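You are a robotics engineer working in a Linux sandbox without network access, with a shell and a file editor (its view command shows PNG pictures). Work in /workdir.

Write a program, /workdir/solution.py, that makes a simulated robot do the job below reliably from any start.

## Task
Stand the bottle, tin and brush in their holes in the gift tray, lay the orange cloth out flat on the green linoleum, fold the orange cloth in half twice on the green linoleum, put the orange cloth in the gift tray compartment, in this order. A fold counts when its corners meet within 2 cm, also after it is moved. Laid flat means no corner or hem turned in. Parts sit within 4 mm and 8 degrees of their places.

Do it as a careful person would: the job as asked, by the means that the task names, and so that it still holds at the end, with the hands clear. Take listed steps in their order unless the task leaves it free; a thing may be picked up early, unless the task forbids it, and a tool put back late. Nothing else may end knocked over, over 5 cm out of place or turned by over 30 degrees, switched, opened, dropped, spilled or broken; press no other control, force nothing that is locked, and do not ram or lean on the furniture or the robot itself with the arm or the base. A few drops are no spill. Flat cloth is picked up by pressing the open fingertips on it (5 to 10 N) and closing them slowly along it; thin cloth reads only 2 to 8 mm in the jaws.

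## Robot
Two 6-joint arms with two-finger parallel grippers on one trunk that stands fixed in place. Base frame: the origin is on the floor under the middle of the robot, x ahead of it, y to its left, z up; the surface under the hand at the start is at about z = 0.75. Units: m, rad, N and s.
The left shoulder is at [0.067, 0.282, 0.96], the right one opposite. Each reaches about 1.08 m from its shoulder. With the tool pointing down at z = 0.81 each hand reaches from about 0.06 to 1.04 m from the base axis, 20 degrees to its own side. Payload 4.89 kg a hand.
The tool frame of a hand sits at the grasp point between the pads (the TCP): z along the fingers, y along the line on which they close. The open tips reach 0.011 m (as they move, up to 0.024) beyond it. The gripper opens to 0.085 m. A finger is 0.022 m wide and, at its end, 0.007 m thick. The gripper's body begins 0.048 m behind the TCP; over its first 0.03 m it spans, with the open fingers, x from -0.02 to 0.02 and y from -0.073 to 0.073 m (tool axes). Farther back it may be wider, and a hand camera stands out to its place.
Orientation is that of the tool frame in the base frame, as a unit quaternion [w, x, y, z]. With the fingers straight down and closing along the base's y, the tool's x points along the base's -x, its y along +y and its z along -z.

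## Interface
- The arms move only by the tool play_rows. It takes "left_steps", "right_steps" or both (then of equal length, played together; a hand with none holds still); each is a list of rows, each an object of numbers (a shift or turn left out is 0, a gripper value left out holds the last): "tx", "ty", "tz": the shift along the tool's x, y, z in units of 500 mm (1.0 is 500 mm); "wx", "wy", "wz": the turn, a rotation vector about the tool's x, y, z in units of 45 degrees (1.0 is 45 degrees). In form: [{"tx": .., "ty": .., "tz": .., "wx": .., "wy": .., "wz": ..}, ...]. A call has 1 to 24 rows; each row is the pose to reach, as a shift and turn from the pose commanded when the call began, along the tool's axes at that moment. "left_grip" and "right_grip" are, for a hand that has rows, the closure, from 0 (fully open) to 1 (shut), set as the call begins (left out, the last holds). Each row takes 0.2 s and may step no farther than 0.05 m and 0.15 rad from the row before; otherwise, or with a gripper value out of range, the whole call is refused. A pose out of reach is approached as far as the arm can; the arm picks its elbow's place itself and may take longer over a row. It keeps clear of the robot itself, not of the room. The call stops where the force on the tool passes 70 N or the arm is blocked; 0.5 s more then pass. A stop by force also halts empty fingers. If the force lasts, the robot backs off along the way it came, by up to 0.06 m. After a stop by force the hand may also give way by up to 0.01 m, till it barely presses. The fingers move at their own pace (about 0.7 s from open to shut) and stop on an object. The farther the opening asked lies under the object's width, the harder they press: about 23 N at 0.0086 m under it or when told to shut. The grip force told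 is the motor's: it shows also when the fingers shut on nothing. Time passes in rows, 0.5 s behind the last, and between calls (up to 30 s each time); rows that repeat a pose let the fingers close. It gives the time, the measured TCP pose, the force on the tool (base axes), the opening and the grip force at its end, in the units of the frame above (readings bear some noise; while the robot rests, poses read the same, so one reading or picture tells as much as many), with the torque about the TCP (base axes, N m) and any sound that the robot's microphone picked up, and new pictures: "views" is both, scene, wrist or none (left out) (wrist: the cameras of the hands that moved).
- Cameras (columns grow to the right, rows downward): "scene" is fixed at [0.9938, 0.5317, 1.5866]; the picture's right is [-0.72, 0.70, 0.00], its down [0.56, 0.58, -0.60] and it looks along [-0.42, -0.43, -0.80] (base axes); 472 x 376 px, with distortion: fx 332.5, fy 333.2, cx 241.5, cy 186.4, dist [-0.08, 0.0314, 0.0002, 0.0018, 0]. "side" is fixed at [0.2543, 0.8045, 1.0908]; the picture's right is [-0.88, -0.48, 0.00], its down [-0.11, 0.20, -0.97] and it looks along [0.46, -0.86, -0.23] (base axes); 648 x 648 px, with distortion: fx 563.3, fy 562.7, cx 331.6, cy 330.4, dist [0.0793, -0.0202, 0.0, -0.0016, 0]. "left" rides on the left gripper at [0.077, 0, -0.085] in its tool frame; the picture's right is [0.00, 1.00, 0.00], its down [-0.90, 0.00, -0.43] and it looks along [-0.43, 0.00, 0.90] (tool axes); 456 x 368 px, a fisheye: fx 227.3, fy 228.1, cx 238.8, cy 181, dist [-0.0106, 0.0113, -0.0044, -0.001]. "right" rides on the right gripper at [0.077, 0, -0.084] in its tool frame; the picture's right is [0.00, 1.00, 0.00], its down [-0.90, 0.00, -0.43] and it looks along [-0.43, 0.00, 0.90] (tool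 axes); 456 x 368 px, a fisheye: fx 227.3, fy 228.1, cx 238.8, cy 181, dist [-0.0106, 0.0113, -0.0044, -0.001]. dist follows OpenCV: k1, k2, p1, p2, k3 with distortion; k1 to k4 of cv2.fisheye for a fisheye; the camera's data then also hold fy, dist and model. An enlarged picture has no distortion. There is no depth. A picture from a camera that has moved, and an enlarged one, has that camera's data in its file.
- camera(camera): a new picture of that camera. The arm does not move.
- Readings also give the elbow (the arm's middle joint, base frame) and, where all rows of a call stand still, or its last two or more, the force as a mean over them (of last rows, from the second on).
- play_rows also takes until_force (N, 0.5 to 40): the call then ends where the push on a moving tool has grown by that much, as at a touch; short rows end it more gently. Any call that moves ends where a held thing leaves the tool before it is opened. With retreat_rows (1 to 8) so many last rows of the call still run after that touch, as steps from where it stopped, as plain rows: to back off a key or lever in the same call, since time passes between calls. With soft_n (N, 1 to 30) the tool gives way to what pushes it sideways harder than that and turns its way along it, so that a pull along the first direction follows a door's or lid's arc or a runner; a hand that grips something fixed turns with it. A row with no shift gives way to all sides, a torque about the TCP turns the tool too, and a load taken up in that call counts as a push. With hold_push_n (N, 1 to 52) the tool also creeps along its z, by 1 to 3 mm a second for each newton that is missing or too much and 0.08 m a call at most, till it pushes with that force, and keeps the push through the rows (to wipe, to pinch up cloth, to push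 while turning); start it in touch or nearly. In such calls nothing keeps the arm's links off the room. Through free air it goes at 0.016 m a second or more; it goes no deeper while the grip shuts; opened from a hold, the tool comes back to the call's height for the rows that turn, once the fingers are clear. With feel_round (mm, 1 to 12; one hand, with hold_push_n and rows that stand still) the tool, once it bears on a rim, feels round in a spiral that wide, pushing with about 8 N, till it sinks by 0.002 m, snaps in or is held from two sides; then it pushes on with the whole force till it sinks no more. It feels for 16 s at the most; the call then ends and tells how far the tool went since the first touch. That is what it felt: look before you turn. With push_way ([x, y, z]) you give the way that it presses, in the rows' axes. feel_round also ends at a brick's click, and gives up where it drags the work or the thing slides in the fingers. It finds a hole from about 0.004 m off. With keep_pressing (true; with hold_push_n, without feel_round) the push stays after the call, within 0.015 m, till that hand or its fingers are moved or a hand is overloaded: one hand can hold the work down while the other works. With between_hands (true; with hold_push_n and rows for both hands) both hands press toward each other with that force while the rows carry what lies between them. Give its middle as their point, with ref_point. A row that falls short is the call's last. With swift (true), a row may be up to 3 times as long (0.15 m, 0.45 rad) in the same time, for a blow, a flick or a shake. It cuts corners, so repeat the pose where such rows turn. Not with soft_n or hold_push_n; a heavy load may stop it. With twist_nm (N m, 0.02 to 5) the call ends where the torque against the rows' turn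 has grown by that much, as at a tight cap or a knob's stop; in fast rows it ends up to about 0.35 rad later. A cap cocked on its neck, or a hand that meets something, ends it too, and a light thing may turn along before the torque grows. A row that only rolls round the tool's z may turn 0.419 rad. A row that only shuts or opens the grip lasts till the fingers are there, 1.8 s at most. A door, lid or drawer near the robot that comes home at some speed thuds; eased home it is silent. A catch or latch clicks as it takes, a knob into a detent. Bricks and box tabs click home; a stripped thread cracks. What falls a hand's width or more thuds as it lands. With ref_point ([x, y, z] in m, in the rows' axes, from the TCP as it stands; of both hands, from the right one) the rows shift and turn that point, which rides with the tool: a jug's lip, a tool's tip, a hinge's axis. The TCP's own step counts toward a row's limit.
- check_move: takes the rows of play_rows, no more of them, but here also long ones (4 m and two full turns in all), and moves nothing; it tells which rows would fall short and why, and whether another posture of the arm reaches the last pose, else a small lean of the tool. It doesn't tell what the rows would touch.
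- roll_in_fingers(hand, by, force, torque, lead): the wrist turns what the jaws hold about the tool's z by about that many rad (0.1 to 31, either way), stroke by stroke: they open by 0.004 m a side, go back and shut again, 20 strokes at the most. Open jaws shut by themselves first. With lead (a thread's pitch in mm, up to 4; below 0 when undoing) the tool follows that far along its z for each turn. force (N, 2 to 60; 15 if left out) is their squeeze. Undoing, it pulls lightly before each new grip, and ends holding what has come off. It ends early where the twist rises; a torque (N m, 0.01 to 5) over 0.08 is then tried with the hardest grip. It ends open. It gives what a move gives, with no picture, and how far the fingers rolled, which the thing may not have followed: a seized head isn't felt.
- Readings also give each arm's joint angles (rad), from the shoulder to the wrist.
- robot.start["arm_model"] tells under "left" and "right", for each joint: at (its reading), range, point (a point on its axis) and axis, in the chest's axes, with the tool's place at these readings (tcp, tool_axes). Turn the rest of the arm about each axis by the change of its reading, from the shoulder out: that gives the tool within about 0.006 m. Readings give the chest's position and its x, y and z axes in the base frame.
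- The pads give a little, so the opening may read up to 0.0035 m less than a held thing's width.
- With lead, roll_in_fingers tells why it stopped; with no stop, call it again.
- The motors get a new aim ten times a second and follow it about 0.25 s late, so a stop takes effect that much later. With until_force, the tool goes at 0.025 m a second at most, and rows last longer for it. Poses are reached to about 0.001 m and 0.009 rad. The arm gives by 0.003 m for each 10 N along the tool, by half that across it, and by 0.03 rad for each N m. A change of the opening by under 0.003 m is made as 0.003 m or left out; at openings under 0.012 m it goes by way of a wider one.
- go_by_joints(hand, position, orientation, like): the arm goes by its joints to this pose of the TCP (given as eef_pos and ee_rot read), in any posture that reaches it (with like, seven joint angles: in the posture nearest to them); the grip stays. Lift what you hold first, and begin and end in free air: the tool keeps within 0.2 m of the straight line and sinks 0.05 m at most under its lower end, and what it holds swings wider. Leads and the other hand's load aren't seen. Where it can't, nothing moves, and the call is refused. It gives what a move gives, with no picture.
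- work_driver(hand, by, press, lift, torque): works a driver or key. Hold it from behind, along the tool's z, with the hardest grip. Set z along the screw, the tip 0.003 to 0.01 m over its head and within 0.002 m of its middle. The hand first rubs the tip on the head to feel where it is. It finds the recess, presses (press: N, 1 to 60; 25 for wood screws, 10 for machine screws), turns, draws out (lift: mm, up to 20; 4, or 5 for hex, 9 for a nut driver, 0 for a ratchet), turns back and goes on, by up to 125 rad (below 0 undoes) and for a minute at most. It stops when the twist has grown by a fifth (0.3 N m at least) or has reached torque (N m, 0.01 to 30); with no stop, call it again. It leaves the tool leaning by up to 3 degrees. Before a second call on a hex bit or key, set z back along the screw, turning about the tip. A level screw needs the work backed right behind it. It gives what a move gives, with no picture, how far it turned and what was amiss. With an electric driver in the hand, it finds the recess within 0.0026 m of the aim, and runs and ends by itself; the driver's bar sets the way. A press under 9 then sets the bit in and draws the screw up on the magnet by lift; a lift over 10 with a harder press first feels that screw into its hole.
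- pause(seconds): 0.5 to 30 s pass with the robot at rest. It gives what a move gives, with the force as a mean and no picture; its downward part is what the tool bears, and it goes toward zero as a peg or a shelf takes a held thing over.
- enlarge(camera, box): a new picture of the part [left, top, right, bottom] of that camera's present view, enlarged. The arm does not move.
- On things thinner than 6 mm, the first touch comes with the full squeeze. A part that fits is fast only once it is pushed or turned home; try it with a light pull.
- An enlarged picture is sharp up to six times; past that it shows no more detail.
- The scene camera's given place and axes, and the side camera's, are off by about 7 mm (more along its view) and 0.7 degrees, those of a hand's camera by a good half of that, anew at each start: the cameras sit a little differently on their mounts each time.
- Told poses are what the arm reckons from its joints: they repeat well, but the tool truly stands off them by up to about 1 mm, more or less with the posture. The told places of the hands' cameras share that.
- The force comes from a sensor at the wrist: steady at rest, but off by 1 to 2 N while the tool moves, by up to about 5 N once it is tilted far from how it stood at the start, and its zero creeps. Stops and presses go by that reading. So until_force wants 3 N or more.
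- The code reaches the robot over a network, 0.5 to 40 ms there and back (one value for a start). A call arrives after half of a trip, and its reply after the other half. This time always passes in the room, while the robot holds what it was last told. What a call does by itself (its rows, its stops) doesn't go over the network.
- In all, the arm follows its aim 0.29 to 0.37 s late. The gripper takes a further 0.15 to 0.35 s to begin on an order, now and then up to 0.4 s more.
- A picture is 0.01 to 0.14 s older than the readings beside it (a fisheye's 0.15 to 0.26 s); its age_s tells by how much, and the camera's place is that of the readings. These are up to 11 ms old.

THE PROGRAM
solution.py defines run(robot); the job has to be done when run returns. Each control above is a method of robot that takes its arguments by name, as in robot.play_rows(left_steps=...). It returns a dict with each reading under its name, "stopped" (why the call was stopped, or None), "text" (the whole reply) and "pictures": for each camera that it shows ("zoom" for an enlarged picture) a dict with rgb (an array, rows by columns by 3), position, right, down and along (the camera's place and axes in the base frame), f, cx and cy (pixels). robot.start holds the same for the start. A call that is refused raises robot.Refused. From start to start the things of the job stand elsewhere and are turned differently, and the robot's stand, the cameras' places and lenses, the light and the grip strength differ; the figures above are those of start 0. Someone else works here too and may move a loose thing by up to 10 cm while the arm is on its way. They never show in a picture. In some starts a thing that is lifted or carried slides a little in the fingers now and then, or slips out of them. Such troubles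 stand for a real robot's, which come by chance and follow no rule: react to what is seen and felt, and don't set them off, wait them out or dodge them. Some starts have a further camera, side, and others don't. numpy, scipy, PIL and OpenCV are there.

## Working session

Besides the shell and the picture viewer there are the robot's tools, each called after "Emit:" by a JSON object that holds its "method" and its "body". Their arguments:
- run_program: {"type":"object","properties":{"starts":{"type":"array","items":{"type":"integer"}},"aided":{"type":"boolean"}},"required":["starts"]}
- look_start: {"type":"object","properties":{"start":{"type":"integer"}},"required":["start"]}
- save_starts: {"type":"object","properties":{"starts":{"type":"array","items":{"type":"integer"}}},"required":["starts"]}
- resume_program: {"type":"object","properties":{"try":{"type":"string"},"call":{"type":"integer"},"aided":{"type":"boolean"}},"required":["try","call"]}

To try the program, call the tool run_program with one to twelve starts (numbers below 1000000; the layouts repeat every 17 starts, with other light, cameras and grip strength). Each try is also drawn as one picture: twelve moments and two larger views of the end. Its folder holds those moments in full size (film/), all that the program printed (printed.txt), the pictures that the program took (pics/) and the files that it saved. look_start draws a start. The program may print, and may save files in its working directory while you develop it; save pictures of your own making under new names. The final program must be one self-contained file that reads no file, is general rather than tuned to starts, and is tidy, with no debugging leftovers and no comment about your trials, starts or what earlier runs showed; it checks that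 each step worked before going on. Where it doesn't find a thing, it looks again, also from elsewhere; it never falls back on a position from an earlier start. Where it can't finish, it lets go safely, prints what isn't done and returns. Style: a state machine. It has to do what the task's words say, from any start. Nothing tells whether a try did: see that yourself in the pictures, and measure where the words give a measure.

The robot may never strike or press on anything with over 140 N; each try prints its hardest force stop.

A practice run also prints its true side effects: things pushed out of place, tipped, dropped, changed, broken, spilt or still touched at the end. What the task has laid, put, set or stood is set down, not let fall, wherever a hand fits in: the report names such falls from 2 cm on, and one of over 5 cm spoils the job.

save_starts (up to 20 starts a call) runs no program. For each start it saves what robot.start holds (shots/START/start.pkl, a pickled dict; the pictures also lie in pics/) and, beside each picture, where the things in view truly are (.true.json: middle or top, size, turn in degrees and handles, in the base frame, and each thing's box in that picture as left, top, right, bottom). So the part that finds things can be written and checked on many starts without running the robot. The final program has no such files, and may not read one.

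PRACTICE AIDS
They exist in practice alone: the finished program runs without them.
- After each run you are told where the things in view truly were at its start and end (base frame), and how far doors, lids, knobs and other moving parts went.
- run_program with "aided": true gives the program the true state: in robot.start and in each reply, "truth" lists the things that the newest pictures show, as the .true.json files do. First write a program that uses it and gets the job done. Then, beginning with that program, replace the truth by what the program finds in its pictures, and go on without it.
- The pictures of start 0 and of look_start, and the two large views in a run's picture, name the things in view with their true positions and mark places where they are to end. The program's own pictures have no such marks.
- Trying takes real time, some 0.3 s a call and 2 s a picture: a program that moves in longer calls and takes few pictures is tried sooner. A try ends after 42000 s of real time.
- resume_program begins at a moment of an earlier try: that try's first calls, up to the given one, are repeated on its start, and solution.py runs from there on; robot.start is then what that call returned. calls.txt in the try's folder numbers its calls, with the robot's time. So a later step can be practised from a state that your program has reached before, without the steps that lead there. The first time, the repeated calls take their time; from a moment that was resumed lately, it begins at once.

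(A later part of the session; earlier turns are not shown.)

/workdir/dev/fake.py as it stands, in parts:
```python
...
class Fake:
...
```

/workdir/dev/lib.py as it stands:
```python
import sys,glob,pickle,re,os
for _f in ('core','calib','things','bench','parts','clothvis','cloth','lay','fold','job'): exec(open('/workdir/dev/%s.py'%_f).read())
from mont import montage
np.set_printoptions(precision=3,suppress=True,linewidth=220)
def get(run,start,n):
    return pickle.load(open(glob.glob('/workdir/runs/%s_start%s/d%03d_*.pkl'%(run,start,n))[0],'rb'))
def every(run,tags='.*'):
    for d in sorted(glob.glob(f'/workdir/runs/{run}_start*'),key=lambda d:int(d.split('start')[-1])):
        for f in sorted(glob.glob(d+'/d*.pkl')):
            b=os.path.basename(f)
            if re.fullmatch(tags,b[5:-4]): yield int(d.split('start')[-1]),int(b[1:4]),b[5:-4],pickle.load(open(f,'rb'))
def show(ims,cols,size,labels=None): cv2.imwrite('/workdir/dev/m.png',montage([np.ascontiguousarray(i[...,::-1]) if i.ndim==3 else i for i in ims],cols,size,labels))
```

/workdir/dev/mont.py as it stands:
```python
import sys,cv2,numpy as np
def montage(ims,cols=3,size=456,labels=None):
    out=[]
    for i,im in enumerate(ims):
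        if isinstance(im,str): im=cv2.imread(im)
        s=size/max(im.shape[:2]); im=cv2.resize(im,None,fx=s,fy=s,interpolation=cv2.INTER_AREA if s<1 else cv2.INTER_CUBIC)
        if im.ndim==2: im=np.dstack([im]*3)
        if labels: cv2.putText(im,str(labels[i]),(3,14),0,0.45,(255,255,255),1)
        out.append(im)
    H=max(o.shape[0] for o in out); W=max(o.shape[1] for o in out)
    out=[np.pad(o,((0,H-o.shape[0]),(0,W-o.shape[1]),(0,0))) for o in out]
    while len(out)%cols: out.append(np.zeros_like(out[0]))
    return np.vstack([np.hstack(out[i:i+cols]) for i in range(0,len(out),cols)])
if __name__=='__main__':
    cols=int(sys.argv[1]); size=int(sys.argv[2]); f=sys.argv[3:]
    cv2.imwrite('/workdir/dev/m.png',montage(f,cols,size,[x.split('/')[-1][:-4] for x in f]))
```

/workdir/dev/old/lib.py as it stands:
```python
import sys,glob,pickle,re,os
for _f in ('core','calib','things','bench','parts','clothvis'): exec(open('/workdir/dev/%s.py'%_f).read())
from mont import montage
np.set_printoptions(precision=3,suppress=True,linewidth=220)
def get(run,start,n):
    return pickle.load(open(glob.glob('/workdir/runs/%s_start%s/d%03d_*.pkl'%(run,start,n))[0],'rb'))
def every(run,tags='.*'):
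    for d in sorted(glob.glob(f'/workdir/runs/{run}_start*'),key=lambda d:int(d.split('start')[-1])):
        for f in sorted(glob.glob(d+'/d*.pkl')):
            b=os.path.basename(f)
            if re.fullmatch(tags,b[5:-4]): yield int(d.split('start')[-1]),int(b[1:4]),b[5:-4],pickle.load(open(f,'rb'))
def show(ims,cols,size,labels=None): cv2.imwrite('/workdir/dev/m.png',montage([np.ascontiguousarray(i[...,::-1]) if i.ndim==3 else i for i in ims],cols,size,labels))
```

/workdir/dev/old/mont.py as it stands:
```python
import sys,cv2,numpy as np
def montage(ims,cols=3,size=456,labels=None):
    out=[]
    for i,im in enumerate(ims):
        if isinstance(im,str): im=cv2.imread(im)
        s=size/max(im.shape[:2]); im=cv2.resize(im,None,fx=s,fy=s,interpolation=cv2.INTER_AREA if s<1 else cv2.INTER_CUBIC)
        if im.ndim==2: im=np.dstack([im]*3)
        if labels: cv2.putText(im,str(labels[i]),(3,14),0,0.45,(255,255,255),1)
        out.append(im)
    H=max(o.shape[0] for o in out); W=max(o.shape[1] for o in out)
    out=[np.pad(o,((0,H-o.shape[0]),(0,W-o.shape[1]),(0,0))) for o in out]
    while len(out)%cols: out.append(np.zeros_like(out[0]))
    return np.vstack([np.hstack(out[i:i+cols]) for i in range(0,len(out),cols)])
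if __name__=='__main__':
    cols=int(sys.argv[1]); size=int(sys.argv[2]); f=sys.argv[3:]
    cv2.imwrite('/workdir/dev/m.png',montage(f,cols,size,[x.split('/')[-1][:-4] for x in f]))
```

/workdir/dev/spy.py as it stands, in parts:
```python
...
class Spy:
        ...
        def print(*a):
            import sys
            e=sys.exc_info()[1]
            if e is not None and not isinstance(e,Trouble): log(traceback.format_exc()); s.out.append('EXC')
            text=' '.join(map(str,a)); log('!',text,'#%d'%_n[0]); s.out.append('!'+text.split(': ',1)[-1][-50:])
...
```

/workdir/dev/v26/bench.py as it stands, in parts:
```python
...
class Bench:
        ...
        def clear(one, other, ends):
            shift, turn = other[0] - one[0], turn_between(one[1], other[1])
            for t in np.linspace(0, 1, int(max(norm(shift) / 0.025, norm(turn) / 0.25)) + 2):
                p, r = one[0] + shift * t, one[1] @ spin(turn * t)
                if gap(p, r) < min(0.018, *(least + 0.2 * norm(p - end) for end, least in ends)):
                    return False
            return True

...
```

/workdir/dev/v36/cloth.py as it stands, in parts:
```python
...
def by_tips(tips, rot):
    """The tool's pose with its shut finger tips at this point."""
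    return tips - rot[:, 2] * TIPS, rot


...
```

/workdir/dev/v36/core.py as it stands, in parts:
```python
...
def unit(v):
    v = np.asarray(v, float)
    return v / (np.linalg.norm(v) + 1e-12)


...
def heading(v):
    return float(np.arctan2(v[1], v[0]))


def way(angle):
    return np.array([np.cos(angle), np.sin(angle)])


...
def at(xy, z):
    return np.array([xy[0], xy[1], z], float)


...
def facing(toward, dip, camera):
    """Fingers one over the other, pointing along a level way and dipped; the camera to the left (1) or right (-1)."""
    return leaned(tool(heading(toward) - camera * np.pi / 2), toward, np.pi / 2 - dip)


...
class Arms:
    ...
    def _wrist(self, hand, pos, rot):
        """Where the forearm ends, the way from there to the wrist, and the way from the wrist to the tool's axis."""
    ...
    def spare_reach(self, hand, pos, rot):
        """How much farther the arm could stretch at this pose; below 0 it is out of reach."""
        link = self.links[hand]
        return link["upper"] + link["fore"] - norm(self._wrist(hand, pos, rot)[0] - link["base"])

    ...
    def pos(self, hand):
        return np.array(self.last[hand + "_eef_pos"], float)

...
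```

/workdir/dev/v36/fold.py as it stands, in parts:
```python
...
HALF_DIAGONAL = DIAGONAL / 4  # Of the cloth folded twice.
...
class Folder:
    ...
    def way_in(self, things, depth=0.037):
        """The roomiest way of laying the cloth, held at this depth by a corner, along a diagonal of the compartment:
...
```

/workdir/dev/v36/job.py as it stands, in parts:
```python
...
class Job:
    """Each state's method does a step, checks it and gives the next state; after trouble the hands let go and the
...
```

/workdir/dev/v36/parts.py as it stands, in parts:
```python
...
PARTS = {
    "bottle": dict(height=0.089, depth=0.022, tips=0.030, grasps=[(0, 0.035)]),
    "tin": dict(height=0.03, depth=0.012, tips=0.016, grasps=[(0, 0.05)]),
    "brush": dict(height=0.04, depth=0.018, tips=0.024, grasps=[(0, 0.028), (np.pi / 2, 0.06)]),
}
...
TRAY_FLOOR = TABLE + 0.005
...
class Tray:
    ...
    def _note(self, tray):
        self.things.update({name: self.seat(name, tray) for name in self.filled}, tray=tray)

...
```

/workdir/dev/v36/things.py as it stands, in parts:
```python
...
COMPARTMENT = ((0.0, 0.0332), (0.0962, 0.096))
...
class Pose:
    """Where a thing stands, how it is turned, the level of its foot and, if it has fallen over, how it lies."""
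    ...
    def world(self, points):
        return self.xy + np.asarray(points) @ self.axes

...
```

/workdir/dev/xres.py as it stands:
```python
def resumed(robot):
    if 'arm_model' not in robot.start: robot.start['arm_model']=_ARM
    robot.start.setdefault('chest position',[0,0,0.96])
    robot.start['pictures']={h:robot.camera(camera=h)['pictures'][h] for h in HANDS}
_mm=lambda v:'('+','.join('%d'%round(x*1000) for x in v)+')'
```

View /workdir/runs/036_start109/film.png

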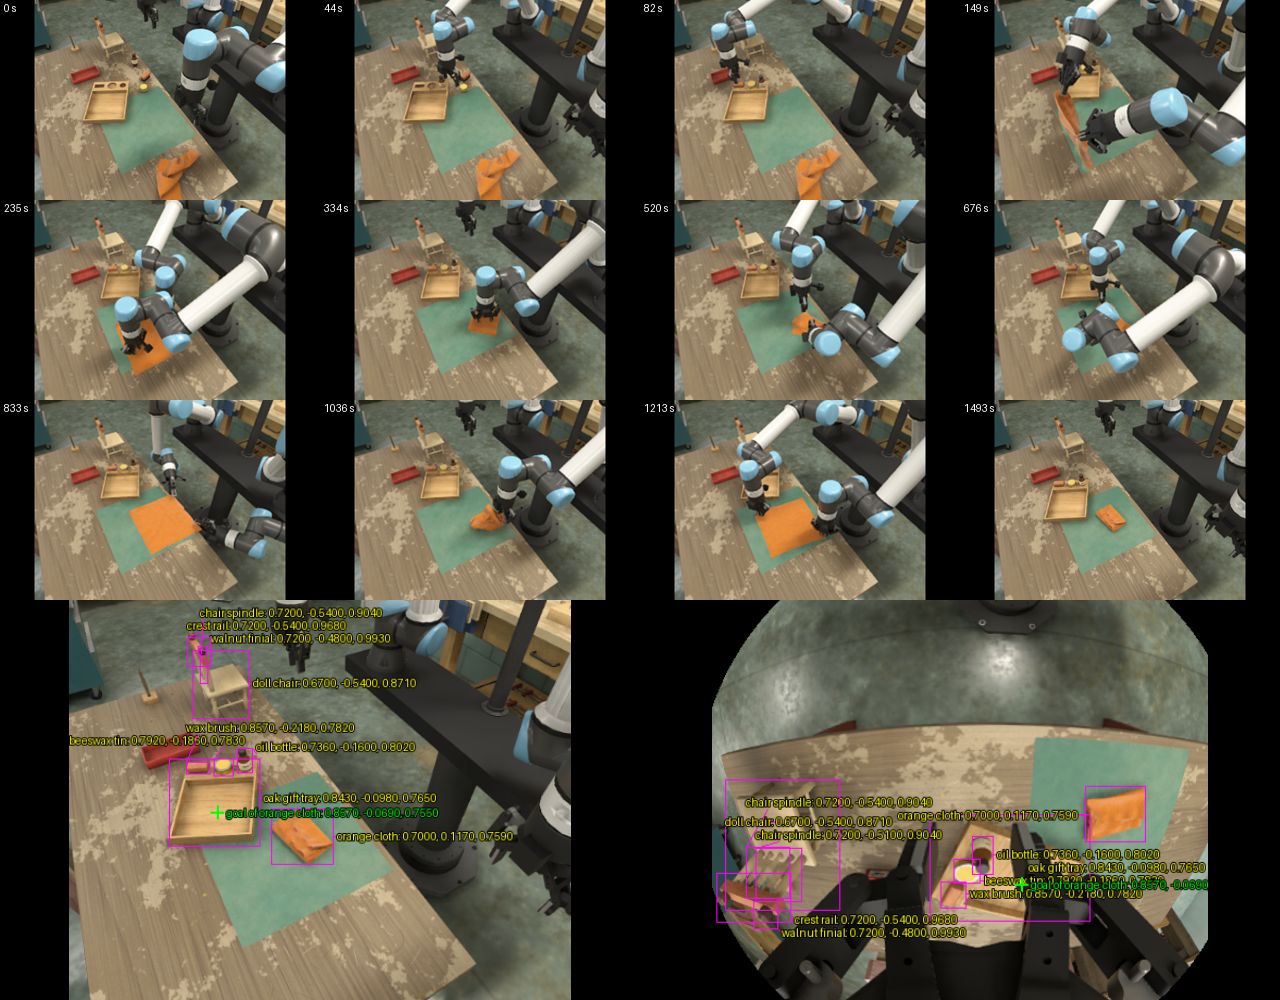

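```bash
cd /workdir/dev; export PYTHONPATH=$PYTHONPATH:/workdir/dev:/workdir; cat t16.py | head -60; cat lab.sh; sed -n 215,275p ../runs/036_start109/calls.txt | awk '{printf "%s:%s%s ", $1,$2,substr($4,1,1)}'; echo; ls ../runs/036_start109/pics | sed -n 110,150p | tr '\n' ' '
```

```text
from lib import *
from fake import Fake
def sheet(run,s,n):
    d=get(run,s,n); a=d['args']; t=[x for x in d['truth'] if x['name']=='oak gift tray'][0]
    return Sheet(d['pic'],a[1],a[2],TABLE+.002,d['lino'],Pose(t['centre'],np.radians(t['yaw'])))
if __name__=='__main__':
  r=Fake(7); J=Job(r); B=J.bench; r.A=B.arms; B.lino=np.array([0.74,0.12]); B.edge=0.531; C=J.cloth; S=J.spreader; F=J.folder
  B.eyes.tint={h:np.array([-.3,.1,5]) for h in HANDS}
  B.things['tray']=Pose((0.73,-0.19),np.radians(-27)); J.tray.filled=list(PARTS); J.tray._note(B.things['tray'])
  def T(tag): print(tag,round(r.s['time'],1),[B.arms.tips(h).round(3) for h in HANDS],C.holding)
  sh=sheet('010',41,19); C.seen_at=sh.middle; S.improve(sh); T('glide')
  l,rr=S._rough_pair(sh); o=C.place-sh.middle
  S._lay_roughly(l._replace(xy=l.xy+o),rr._replace(xy=rr.xy+o)); T('rough')
  S._draw_out(l._replace(xy=l.xy+o)); T('draw')
  sh=sheet('010',41,28); C.seen_at=sh.middle; S.improve(sh); T('smooth'); S.improve(sh); T('hem')
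  S._lay_by_hem(*[c.xy for c in sh.hems()[0]],sh.hems()[0]); T('hem2')
  L=[sheet('024',41,int(os.path.basename(f)[1:4])) for f in sorted(glob.glob('../runs/024_start41/d*closel.pkl'))]
  print([(L[0].corner_near(L[0].quad[k]+(.015,-.008),np.array(o))-L[0].quad[k]) for k,o in((1,(1,-1)),(2,(1,1)))])
  F._to_edge=lambda s,k:(s,dict(left=.275,right=.275))
  F.fold(L[1],0); T('fold')
  ov=C.view; C.view=lambda *a:L[-1]
  try: F.corner_to_edge(L[-1])
  except Trouble as e: print(e)
  F.scoop_corner(0.17); T('scoop'); F.lay_in(); T('in')
  C._fetch(np.array([.73,-.19])); T('fetch')
  J.tray.find=lambda:None; J.tray.stands=lambda n:True; print(J.tidy_up()); C.on_tray=lambda s:True; print(J.tidy_up())
  C.holding=['left','right']; r.s['left_width']=r.s['right_width']=0.003; B.arms.last=dict(r.s); J.let_go(); T('letgo')
  import lib; lib.locate=lambda n,p,xy,*a:(Pose(xy),1); J.tray.filled=['bottle']; B.things['tin']=Pose((0.6,-0.38))
  for f in FALLEN:
    n=f.split()[1]; B.things[n]=Pose((0.62,-0.45),1.0,TABLE,f); t0=time.time(); J.tray.turn_over(n); T(f+' %.1f'%(time.time()-t0)); B.things.pop(n)
  B.things['tin']=Pose((0.6,-0.38)); B.things['brush']=Pose((0.62,-0.45))
  for n in ('tin','brush'):
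    t0=time.time(); J.tray.take(n); J.tray.sight=lambda p:True; B.eyes.close=lambda *a:None
    J.tray.set_in(); J.tray.filled.append(n); T(n+' %.1f'%(time.time()-t0))
  B.things['tin']=Pose((0.6,-0.38)); J.tray.filled=['bottle']; J.tray.take('tin'); B.spot=lambda *a:False; t0=time.time(); J.tray.let_go(); T('put %.1f'%(time.time()-t0))
  J.tray.slide(np.array([0.05,0.03])); T('slide')
  print(B.arms.body('right',np.array([.85,-.5,.8]),tool(),.05)[-8:])
#!/bin/bash
# lab.sh RUN START PICNO OPS
cd /workdir/dev; export PYTHONPATH=$PYTHONPATH:/workdir/dev:/workdir
python3 - "$@" > xv.py <<'P'
import sys
from lib import *
run,st,n,ops=sys.argv[1:5]
d=get(run,int(st),int(n)); pic=d['pic']; pos,rot,_=d['state']['left']
start=pickle.load(open(sorted(glob.glob('/workdir/shots/*/start.pkl'))[0],'rb'))
print('_ARM=',repr(start['arm_model']).replace('array','np.array'))
print('TINT=',[float(x) for x in pic['lino']]); cl=[pickle.load(open(f,'rb')) for f in sorted(glob.glob(f'/workdir/runs/{run}_start{st}/d*_survey_closel.pkl'))[:3]]; print('FIX=',[float(x) for x in mount_error([c['pic'] for c in cl],cl[0]['args'][1],0.2)[0]]); print('OPS=%r'%ops)
P
./mk.sh xres.py xcomb.py xv.py
215:319.1p 216:322.6p 217:322.9e 218:325.7p 219:327.1p 220:328.3p 221:333.7p 222:334.5p 223:335.6p 224:337.4p 225:337.8e 226:339.5p 227:340.9p 228:342.1p 229:343.9p 230:344.9p 231:347.6p 232:347.9c 233:360.2p 234:360.5c 235:362.2p 236:363.7p 237:365.1p 238:367.9p 239:369.1p 240:370.2p 241:372.7p 242:373.0c 243:379.4p 244:381.6p 245:383.6p 246:384.9p 247:386.1p 248:391.5p 249:392.7p 250:394.1p 251:395.1p 252:399.8p 253:402.0p 254:403.2p 255:405.9p 256:406.3e 257:409.3p 258:409.7c 259:413.1p 260:413.4c 261:414.4p 262:415.9p 263:417.3p 264:420.1p 265:421.3p 266:422.3p 267:424.3p 268:424.6c 269:426.7p 270:427.0e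 271:428.6p 272:430.1p 273:431.1p 274:432.6p 275:434.3p 
228_zoom.png 236_zoom.json 236_zoom.png 244_left.json 244_left.png 245_right.json 245_right.png 251_zoom.json 251_zoom.png 260_zoom.json 260_zoom.png 267_right.json 267_right.png 270_right.json 270_right.png 278_right.json 278_right.png 294_zoom.json 294_zoom.png 296_right.json 296_right.png 298_right.json 298_right.png 307_right.json 307_right.png 309_zoom.json 309_zoom.png 333_zoom.json 333_zoom.png 335_zoom.json 335_zoom.png 345_zoom.json 345_zoom.png 366_zoom.json 366_zoom.png 390_zoom.json 390_zoom.png 392_zoom.json 392_zoom.png 401_zoom.json 401_zoom.png 
```

```bash
cd /workdir/dev; export PYTHONPATH=$PYTHONPATH:/workdir/dev:/workdir; cat xres.py; cat > t54.py <<'EOF'
from t16 import *
r=Fake(7); J=Job(r); B=J.bench; r.A=B.arms; B.lino=np.array([0.74,0.12]); B.edge=0.531; F=J.folder
B.things['chair']=Pose((.67,-.54),-np.pi/2); B.things['scrap']=Pose((.91,-.37),-np.pi/2)
B.things['tray']=Pose((0.843,-0.098),np.radians(-25)); J.tray.filled=list(PARTS); J.tray._note(B.things['tray'])
room,inward,rot,path=F.way_in(B.things); print(room,inward,np.degrees(heading(inward)),rot.round(2))
for p in path: print(p.round(3),B.arms.spare_reach('right',*by_tips(p,rot)))
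m=r.start['arm_model']['right']; print({k:np.round(v,3).tolist() for k,v in m.items()})
EOF
python3 t54.py
```

```text
def resumed(robot):
    if 'arm_model' not in robot.start: robot.start['arm_model']=_ARM
    robot.start.setdefault('chest position',[0,0,0.96])
    robot.start['pictures']={h:robot.camera(camera=h)['pictures'][h] for h in HANDS}
_mm=lambda v:'('+','.join('%d'%round(x*1000) for x in v)+')'
0.01982201379631876 [ 0.34 -0.94] -70.00000000000003 [[ 0.94  0.3   0.17]
 [ 0.34 -0.82 -0.47]
 [-0.    0.5  -0.87]]
[ 0.9  -0.19  0.96] 0.02388562469322808
[ 0.89 -0.15  0.91] 0.031022050176814808
[ 0.86 -0.08  0.83] 0.031740346250616835
[ 0.84 -0.02  0.77] 0.02224373030488369Traceback (most recent call last):
  File "/workdir/dev/t54.py", line 7, in <module>
    m=r.start['arm_model']['right']; print({k:np.round(v,3).tolist() for k,v in m.items()})
                                              ~~~~~~~~^^^^^
    return _wrapfunc(a, 'round', decimals=decimals, out=out)
    return _wrapit(obj, method, *args, **kwds)
    result = getattr(arr, method)(*args, **kwds)
numpy._core._exceptions._UFuncOutputCastingError: Cannot cast ufunc 'multiply' output from dtype('float64') to dtype('bool') with casting rule 'same_kind'
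```

```bash
cd /workdir/dev; export PYTHONPATH=$PYTHONPATH:/workdir/dev:/workdir; python3 - <<'EOF'
from t16 import *
r=Fake(7); m=r.start['arm_model']['right']
for k,v in m.items(): print(k,v)
print(r.start['right_joint angles'])
EOF
for d in ../runs/03[245]_start*; do echo $(basename $d) $(grep -A3 '^> lay_in' $d/log.txt | grep -oE 'r \[[^]]*\]' | tr '\n' ' '); done
```

```text
at [0.18553, 0.21747, 0.0, 1.627, 1.84481, 1.57062, 0.18518]
range [[-2.96706, 2.96706], [-1.65806, 1.95477], [0.0, 0.0], [0.03491, 2.86234], [-1.15192, 4.76475], [-2.96706, 2.96706], [-3.05433, 3.05433]]
point [[0.06, -0.42, 0.0], [0.0345, -0.2844, 0.0], [0.0345, -0.2844, 0.0], [0.1488, -0.3962, 0.415], [0.5198, -0.3266, 0.309], [0.4964, -0.2018, 0.309], [0.5947, -0.1833, 0.2091]]
axis [[0.0, 0.0, 1.0], [-0.1845, 0.9828, 0.0], [0.0, 0.0, 0.0], [-0.1845, 0.9828, 0.0], [0.1845, -0.9828, 0.0], [-0.9828, -0.1845, -0.0004], [0.0003, 0.0002, -1.0]]
slides [False, False, False, False, False, False, False]
tcp [0.5947, -0.1833, 0.067]
tool_axes [[-1.0, -0.0003, -0.0003], [-0.0003, 1.0, 0.0002], [0.0003, 0.0002, -1.0]]
[0.185, 0.218, 0.0, 1.627, 1.845, 1.571, 0.185]
032_start63
032_start64
032_start66
032_start67
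032_start71
032_start74
034_start63 r [ 0.951 -0.229 0.952] r [ 0.964 -0.255 0.956] r [ 0.87 -0.1 0.772]
034_start64 r [ 0.92 -0.155 0.95 ] r [ 0.918 -0.157 0.955] r [ 0.789 -0.283 0.771]
034_start66
034_start67 r [ 0.884 -0.323 0.95 ] r [ 0.955 -0.448 0.956] r [ 0.902 -0.275 0.771]
034_start70 r [ 0.947 -0.13 0.949] r [ 0.944 -0.133 0.956] r [ 0.831 -0.273 0.771]
034_start71 r [ 0.915 -0.083 0.948] r [ 0.912 -0.085 0.956] r [ 0.755 -0.176 0.771]
034_start72 r [ 0.967 -0.231 0.946] r [ 1.008 -0.269 0.956] r [ 0.863 -0.16 0.772]
034_start74 r [ 0.956 -0.156 0.951] r [ 0.996 -0.202 0.956] r [ 0.859 -0.081 0.771]
035_start60 r [ 0.869 -0.102 0.95 ] r [ 0.865 -0.104 0.956] r [ 0.926 -0.274 0.771]
035_start63 r [ 0.958 -0.224 0.95 ] r [ 0.971 -0.249 0.956] r [ 0.871 -0.098 0.772]
035_start65 r [ 0.921 -0.29 0.95 ] r [ 0.939 -0.313 0.955] r [ 0.773 -0.387 0.773]
035_start66 r [ 1.029 -0.185 0.946] r [ 1.027 -0.185 0.956] r [ 0.852 -0.14 0.771]
035_start71 r [ 0.912 -0.082 0.951] r [ 0.908 -0.086 0.956] r [ 0.754 -0.18 0.771]
035_start74 r [ 0.938 -0.158 0.948] r [ 0.994 -0.224 0.956] r [ 0.869 -0.094 0.771]
```

```bash
cd /workdir/dev; export PYTHONPATH=$PYTHONPATH:/workdir/dev:/workdir; cat > t55.py <<'EOF'
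from t16 import *
r=Fake(7); J=Job(r); B=J.bench; A=r.A=B.arms; F=J.folder
def roll(h,pos,rot):
    a=unit(A._wrist(h,pos,rot)[2]); return np.arctan2(np.cross(a,-rot[:,0])@rot[:,2],-a@rot[:,0])
print(roll('right',A.pos('right'),A.rot('right')),r.start['right_joint angles'][6],roll('left',A.pos('left'),A.rot('left')),r.start['left_joint angles'][6])
def ways(things,cam,depth=.037):
    tray,length=things['tray'],2*HALF_DIAGONAL-depth; around={n:p for n,p in things.items() if n!='tray'}; out=[]
    slope=((length+0.02,length+0.04),(length-0.02,length-0.005),(length*0.4,length*0.5),(0,0.016))
    for inward in way(tray.yaw+np.pi/4+np.arange(4)*np.pi/2).T:
        if inward[0]<-.4: continue
        end=tray.world(COMPARTMENT[0])+inward*(0.008-HALF_DIAGONAL+depth); path=[at(end+inward*a,TRAY_FLOOR+z) for a,z in slope]; s='%4d:'%np.degrees(heading(inward))
        for dip in(.88,1.05,1.2):
            rot=facing(inward,dip,cam); P=(*path,path[-1]+at(-depth*inward,.016))
            s+=' %3d/%4d'%(1000*min(B.room('right',*by_tips(p,rot),.015,around) for p in P),np.degrees(max((roll('right',*by_tips(p,rot))+1)%(2*np.pi)-1 for p in P) if cam==1 else roll('right',*by_tips(P[0],rot))))
        out.append(s)
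    return ' | '.join(out)
B.lino=np.array([0.74,0.12]); B.edge=0.531
for xy in((0.843,-0.098),(0.78,-0.1),(0.88,-0.2)):
  print(xy)
  for yaw in range(-115,110,15):
    B.things.clear(); B.things['tray']=Pose(xy,np.radians(yaw)); J.tray.filled=list(PARTS); J.tray._note(B.things['tray'])
    print('%4d'%yaw,ways(B.things,1))
EOF
python3 t55.py
```

```text
0.185191369528689 0.185 0.11309324015637862 -0.113
(0.843, -0.098)
-115  -70:  -4/ 191   7/ 187   7/ 184 |   20:   0/  83   3/  82 -12/  82 |  110:  20/ -14  20/  -9  20/  -6
-100  -55:  -4/ 172   7/ 170   7/ 168 |   35:   0/  71   3/  69 -20/  69
 -85  -40:  -4/ 153   7/ 153   1/ 152 |   49:   0/  58   3/  56 -21/  55
 -70  -25:  -4/ 134   7/ 135 -12/ 135 |   65:   0/  43   3/  42 -16/  42
 -55  -10:  -4/ 116   7/ 118 -21/ 118 |   80:   0/  26   3/  26  -4/  27 | -100: -263/ 224 -202/ 219 -149/ 216
 -40    5:  -4/ 100   7/ 101 -22/ 101 |   95:   0/   8   3/  10  11/  12 |  -85: -142/ 211 -99/ 206 -61/ 202
 -25   20:  -4/  85   7/  85 -15/  85 |  110:   0/ -10   3/  -6  11/  -3 |  -70:  -3/ 195  19/ 190  20/ 187
 -10   35:  -4/  73   7/  72  -1/  72 |  -55:  20/ 176  20/ 174  20/ 172
   5   50:  -4/  60   7/  58   7/  58 |  -40:  20/ 157  20/ 156  20/ 155
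  20   65:  -4/  45   7/  44   7/  44 |  -24:  20/ 137  20/ 138  20/ 138
  35   80:  -4/  28   7/  28   7/  28 | -100: -199/ 226 -136/ 221 -80/ 217 |  -10:  20/ 119  20/ 120  20/ 120
  50   95:  -4/   9   7/  11   7/  13 |  -85: -65/ 212 -19/ 207  19/ 203 |    4:  20/ 101  20/ 102  20/ 102
  65  110:  -4/ -10   7/  -6   7/  -3 |  -70:  20/ 195  20/ 191  20/ 188 |   19:  20/  85  20/  85  20/  85
  80  -55:  20/ 176  20/ 174  20/ 171 |   35:  20/  72  20/  71  20/  71
  95  -40:  20/ 155  20/ 155  20/ 154 |   49:  20/  58  20/  57  20/  56
(0.78, -0.1)
-115  -70:  -4/ 193   7/ 189   7/ 186 |   20:   0/  84   3/  83  11/  83 |  110:  20/ -13  20/  -8  20/  -5
-100  -55:  -4/ 175   7/ 172   7/ 170 |   35:   0/  71   3/  70  11/  70
 -85  -40:  -4/ 156   7/ 155   7/ 154 |   49:   0/  58   3/  57  11/  56
 -70  -25:  -4/ 136   7/ 137   7/ 137 |   65:   0/  44   3/  43  11/  43
 -55  -10:  -4/ 118   7/ 120   7/ 120 |   80:   0/  27   3/  27  11/  28 | -100: -159/ 226 -96/ 221 -41/ 217
 -40    5:  -4/ 102   7/ 102   7/ 102 |   95:   0/   9   3/  11  11/  13 |  -85: -43/ 213   3/ 208  20/ 204
 -25   20:  -4/  86   7/  86   7/  86 |  110:   0/  -9   3/  -5  11/  -1 |  -70:  20/ 197  20/ 193  20/ 189
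 -10   35:  -4/  74   7/  73   7/  73 |  -55:  20/ 179  20/ 176  20/ 174
   5   50:  -4/  61   7/  59   7/  59 |  -40:  20/ 160  20/ 159  20/ 157
  20   65:  -4/  46   7/  45   7/  45 |  -24:  20/ 140  20/ 140  20/ 140
  35   80:  -4/  29   7/  29   7/  30 | -100: -98/ 228 -33/ 223  20/ 219 |  -10:  20/ 121  20/ 122  20/ 122
  50   95:  -4/  10   7/  12   7/  14 |  -85:  20/ 214  20/ 209  20/ 205 |    4:  20/ 103  20/ 103  20/ 103
  65  110:  -4/  -9   7/  -5   7/  -2 |  -70:  20/ 198  20/ 193  20/ 190 |   19:  20/  86  20/  86  20/  86
  80  -55:  20/ 179  20/ 176  20/ 173 |   35:  20/  73  20/  72  20/  72
  95  -40:  20/ 159  20/ 157  20/ 156 |   49:  20/  59  20/  58  20/  57
(0.88, -0.2)
-115  -70:  -4/ 182   7/ 179   7/ 176 |   20:   0/  77   3/  76 -22/  76 |  110: -48/ -22 -15/ -17  11/ -14
-100  -55:  -4/ 163   7/ 162   6/ 160 |   35:   0/  65   3/  63 -26/  62
 -85  -40:  -4/ 143   7/ 144 -10/ 144 |   49:   0/  51   3/  49 -24/  49
 -70  -25:  -4/ 125   7/ 127 -22/ 127 |   65:   0/  35   3/  34 -15/  34
 -55  -10:  -4/ 108   7/ 109 -27/ 110 |   80:   0/  18   3/  19  -1/  20 | -100: -211/ 218 -159/ 213 -113/ 209
 -40    5:  -4/  92   7/  92 -24/  92 |   95:   0/   0   3/   2  11/   4 |  -85: -81/ 203 -47/ 198 -18/ 195
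 -25   20:  -4/  80   7/  79 -14/  79 |  110: -12/ -19   3/ -14  11/ -10 |  -70:  20/ 186  20/ 182  20/ 180
 -10   35:  -4/  67   7/  66   2/  65 |  -55:  20/ 167  20/ 165  20/ 164
   5   50:  -4/  53   7/  51   7/  51 |  -40:  20/ 147  20/ 147  20/ 147
  20   65:  -4/  37   7/  36   7/  36 |  -24:  20/ 128  20/ 129  20/ 129
  35   80:  -4/  19   7/  20   7/  21 | -100: -140/ 220 -85/ 214 -38/ 210 |  -10:  20/ 110  20/ 111  20/ 111
  50   95:  -4/   0   7/   2   7/   5 |  -85:   1/ 204  20/ 199  20/ 196 |    4:  20/  92  20/  93  20/  93
  65  110:  -4/ -20   7/ -15   7/ -11 |  -70:  20/ 186  20/ 183  20/ 180 |   19:  20/  79  20/  78  20/  78
  80  -55:  20/ 166  20/ 164  20/ 163 |   35:  20/  66  20/  64  20/  64
  95  -40:  20/ 145  20/ 145  20/ 145 |   49:  20/  51  20/  49  20/  49
```

```bash
cd /workdir/dev; export PYTHONPATH=$PYTHONPATH:/workdir/dev:/workdir; sed -n 40,135p ../runs/036_start112/calls.txt | awk '{printf "%s:%s%s ", $1,$2,substr($4,1,1)}'; echo; ls ../runs/036_start112/pics | grep png | sed -n 18,62p | tr '\n' ' '; grep -n 'def show' -A14 lib.py
```

```text
40:42.4p 41:45.9p 42:46.2c 43:49.1p 44:50.4p 45:51.4p 46:53.0p 47:53.2c 48:54.4p 49:54.7e 50:58.1p 51:58.4c 52:60.4p 53:60.7e 54:62.0p 55:62.3c 56:64.4p 57:65.8p 58:69.1p 59:70.3p 60:71.4p 61:72.7p 62:73.0c 63:74.4p 64:74.7e 65:75.2c 66:77.6p 67:77.9c 68:80.3p 69:80.6e 70:82.1p 71:82.4e 72:84.7p 73:85.0c 74:88.1p 75:93.8p 76:95.7p 77:96.9p 78:98.6p 79:98.9e 80:101.2p 81:101.5c 82:104.6p 83:110.3p 84:111.5p 85:112.8p 86:114.3p 87:114.6e 88:116.9p 89:117.2c 90:120.4p 91:126.1p 92:127.3p 93:128.6p 94:130.1p 95:130.4e 96:132.7p 97:132.9c 98:136.1p 99:141.8p 100:143.0p 101:144.3p 102:145.8p 103:146.1e 104:148.5p 105:148.8c 106:152.0p 107:157.7p 108:159.0p 109:160.2p 110:162.0p 111:162.3e 112:164.6p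 113:164.9c 114:168.1p 115:173.8p 116:175.0p 117:176.3p 118:177.8p 119:178.1e 120:180.5p 121:180.8c 122:184.0p 123:189.7p 124:191.0p 125:195.4p 126:196.4p 127:197.7p 128:198.5p 129:201.8p 130:202.1c 131:204.1p 132:204.4c 133:206.3p 134:206.6c 135:209.7p 
018_right.png 019_zoom.png 022_zoom.png 024_right.png 027_right.png 036_right.png 039_right.png 041_zoom.png 043_right.png 048_right.png 055_right.png 057_zoom.png 060_right.png 062_zoom.png 064_right.png 073_right.png 075_zoom.png 076_right.png 079_right.png 081_zoom.png 083_zoom.png 086_right.png 093_zoom.png 096_right.png 104_zoom.png 107_right.png 114_zoom.png 116_right.png 124_zoom.png 126_right.png 134_zoom.png 136_right.png 143_zoom.png 145_right.png 156_right.png 158_right.png 161_right.png 163_zoom.png 165_right.png 170_right.png 175_right.png 177_zoom.png 179_right.png 182_zoom.png 184_right.png 12:def show(ims,cols,size,labels=None): cv2.imwrite('/workdir/dev/m.png',montage([np.ascontiguousarray(i[...,::-1]) if i.ndim==3 else i for i in ims],cols,size,labels))
```

```bash
cd /workdir/dev; export PYTHONPATH=$PYTHONPATH:/workdir/dev:/workdir; cat > t56.py <<'EOF'
import sys
from lib import *
# t56.py RUN START first last : montage of the pictures of a try
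run,st,a,b=sys.argv[1:5]; fs=[f for f in sorted(glob.glob(f'/workdir/runs/{run}_start{st}/pics/*.png')) if int(a)<=int(os.path.basename(f).split('_')[0])<=int(b)]
show([cv2.imread(f)[...,::-1] for f in fs],5,320,[os.path.basename(f)[:-4] for f in fs])
EOF
python3 t56.py 036 112 73 165
```

```text
(no output)
```

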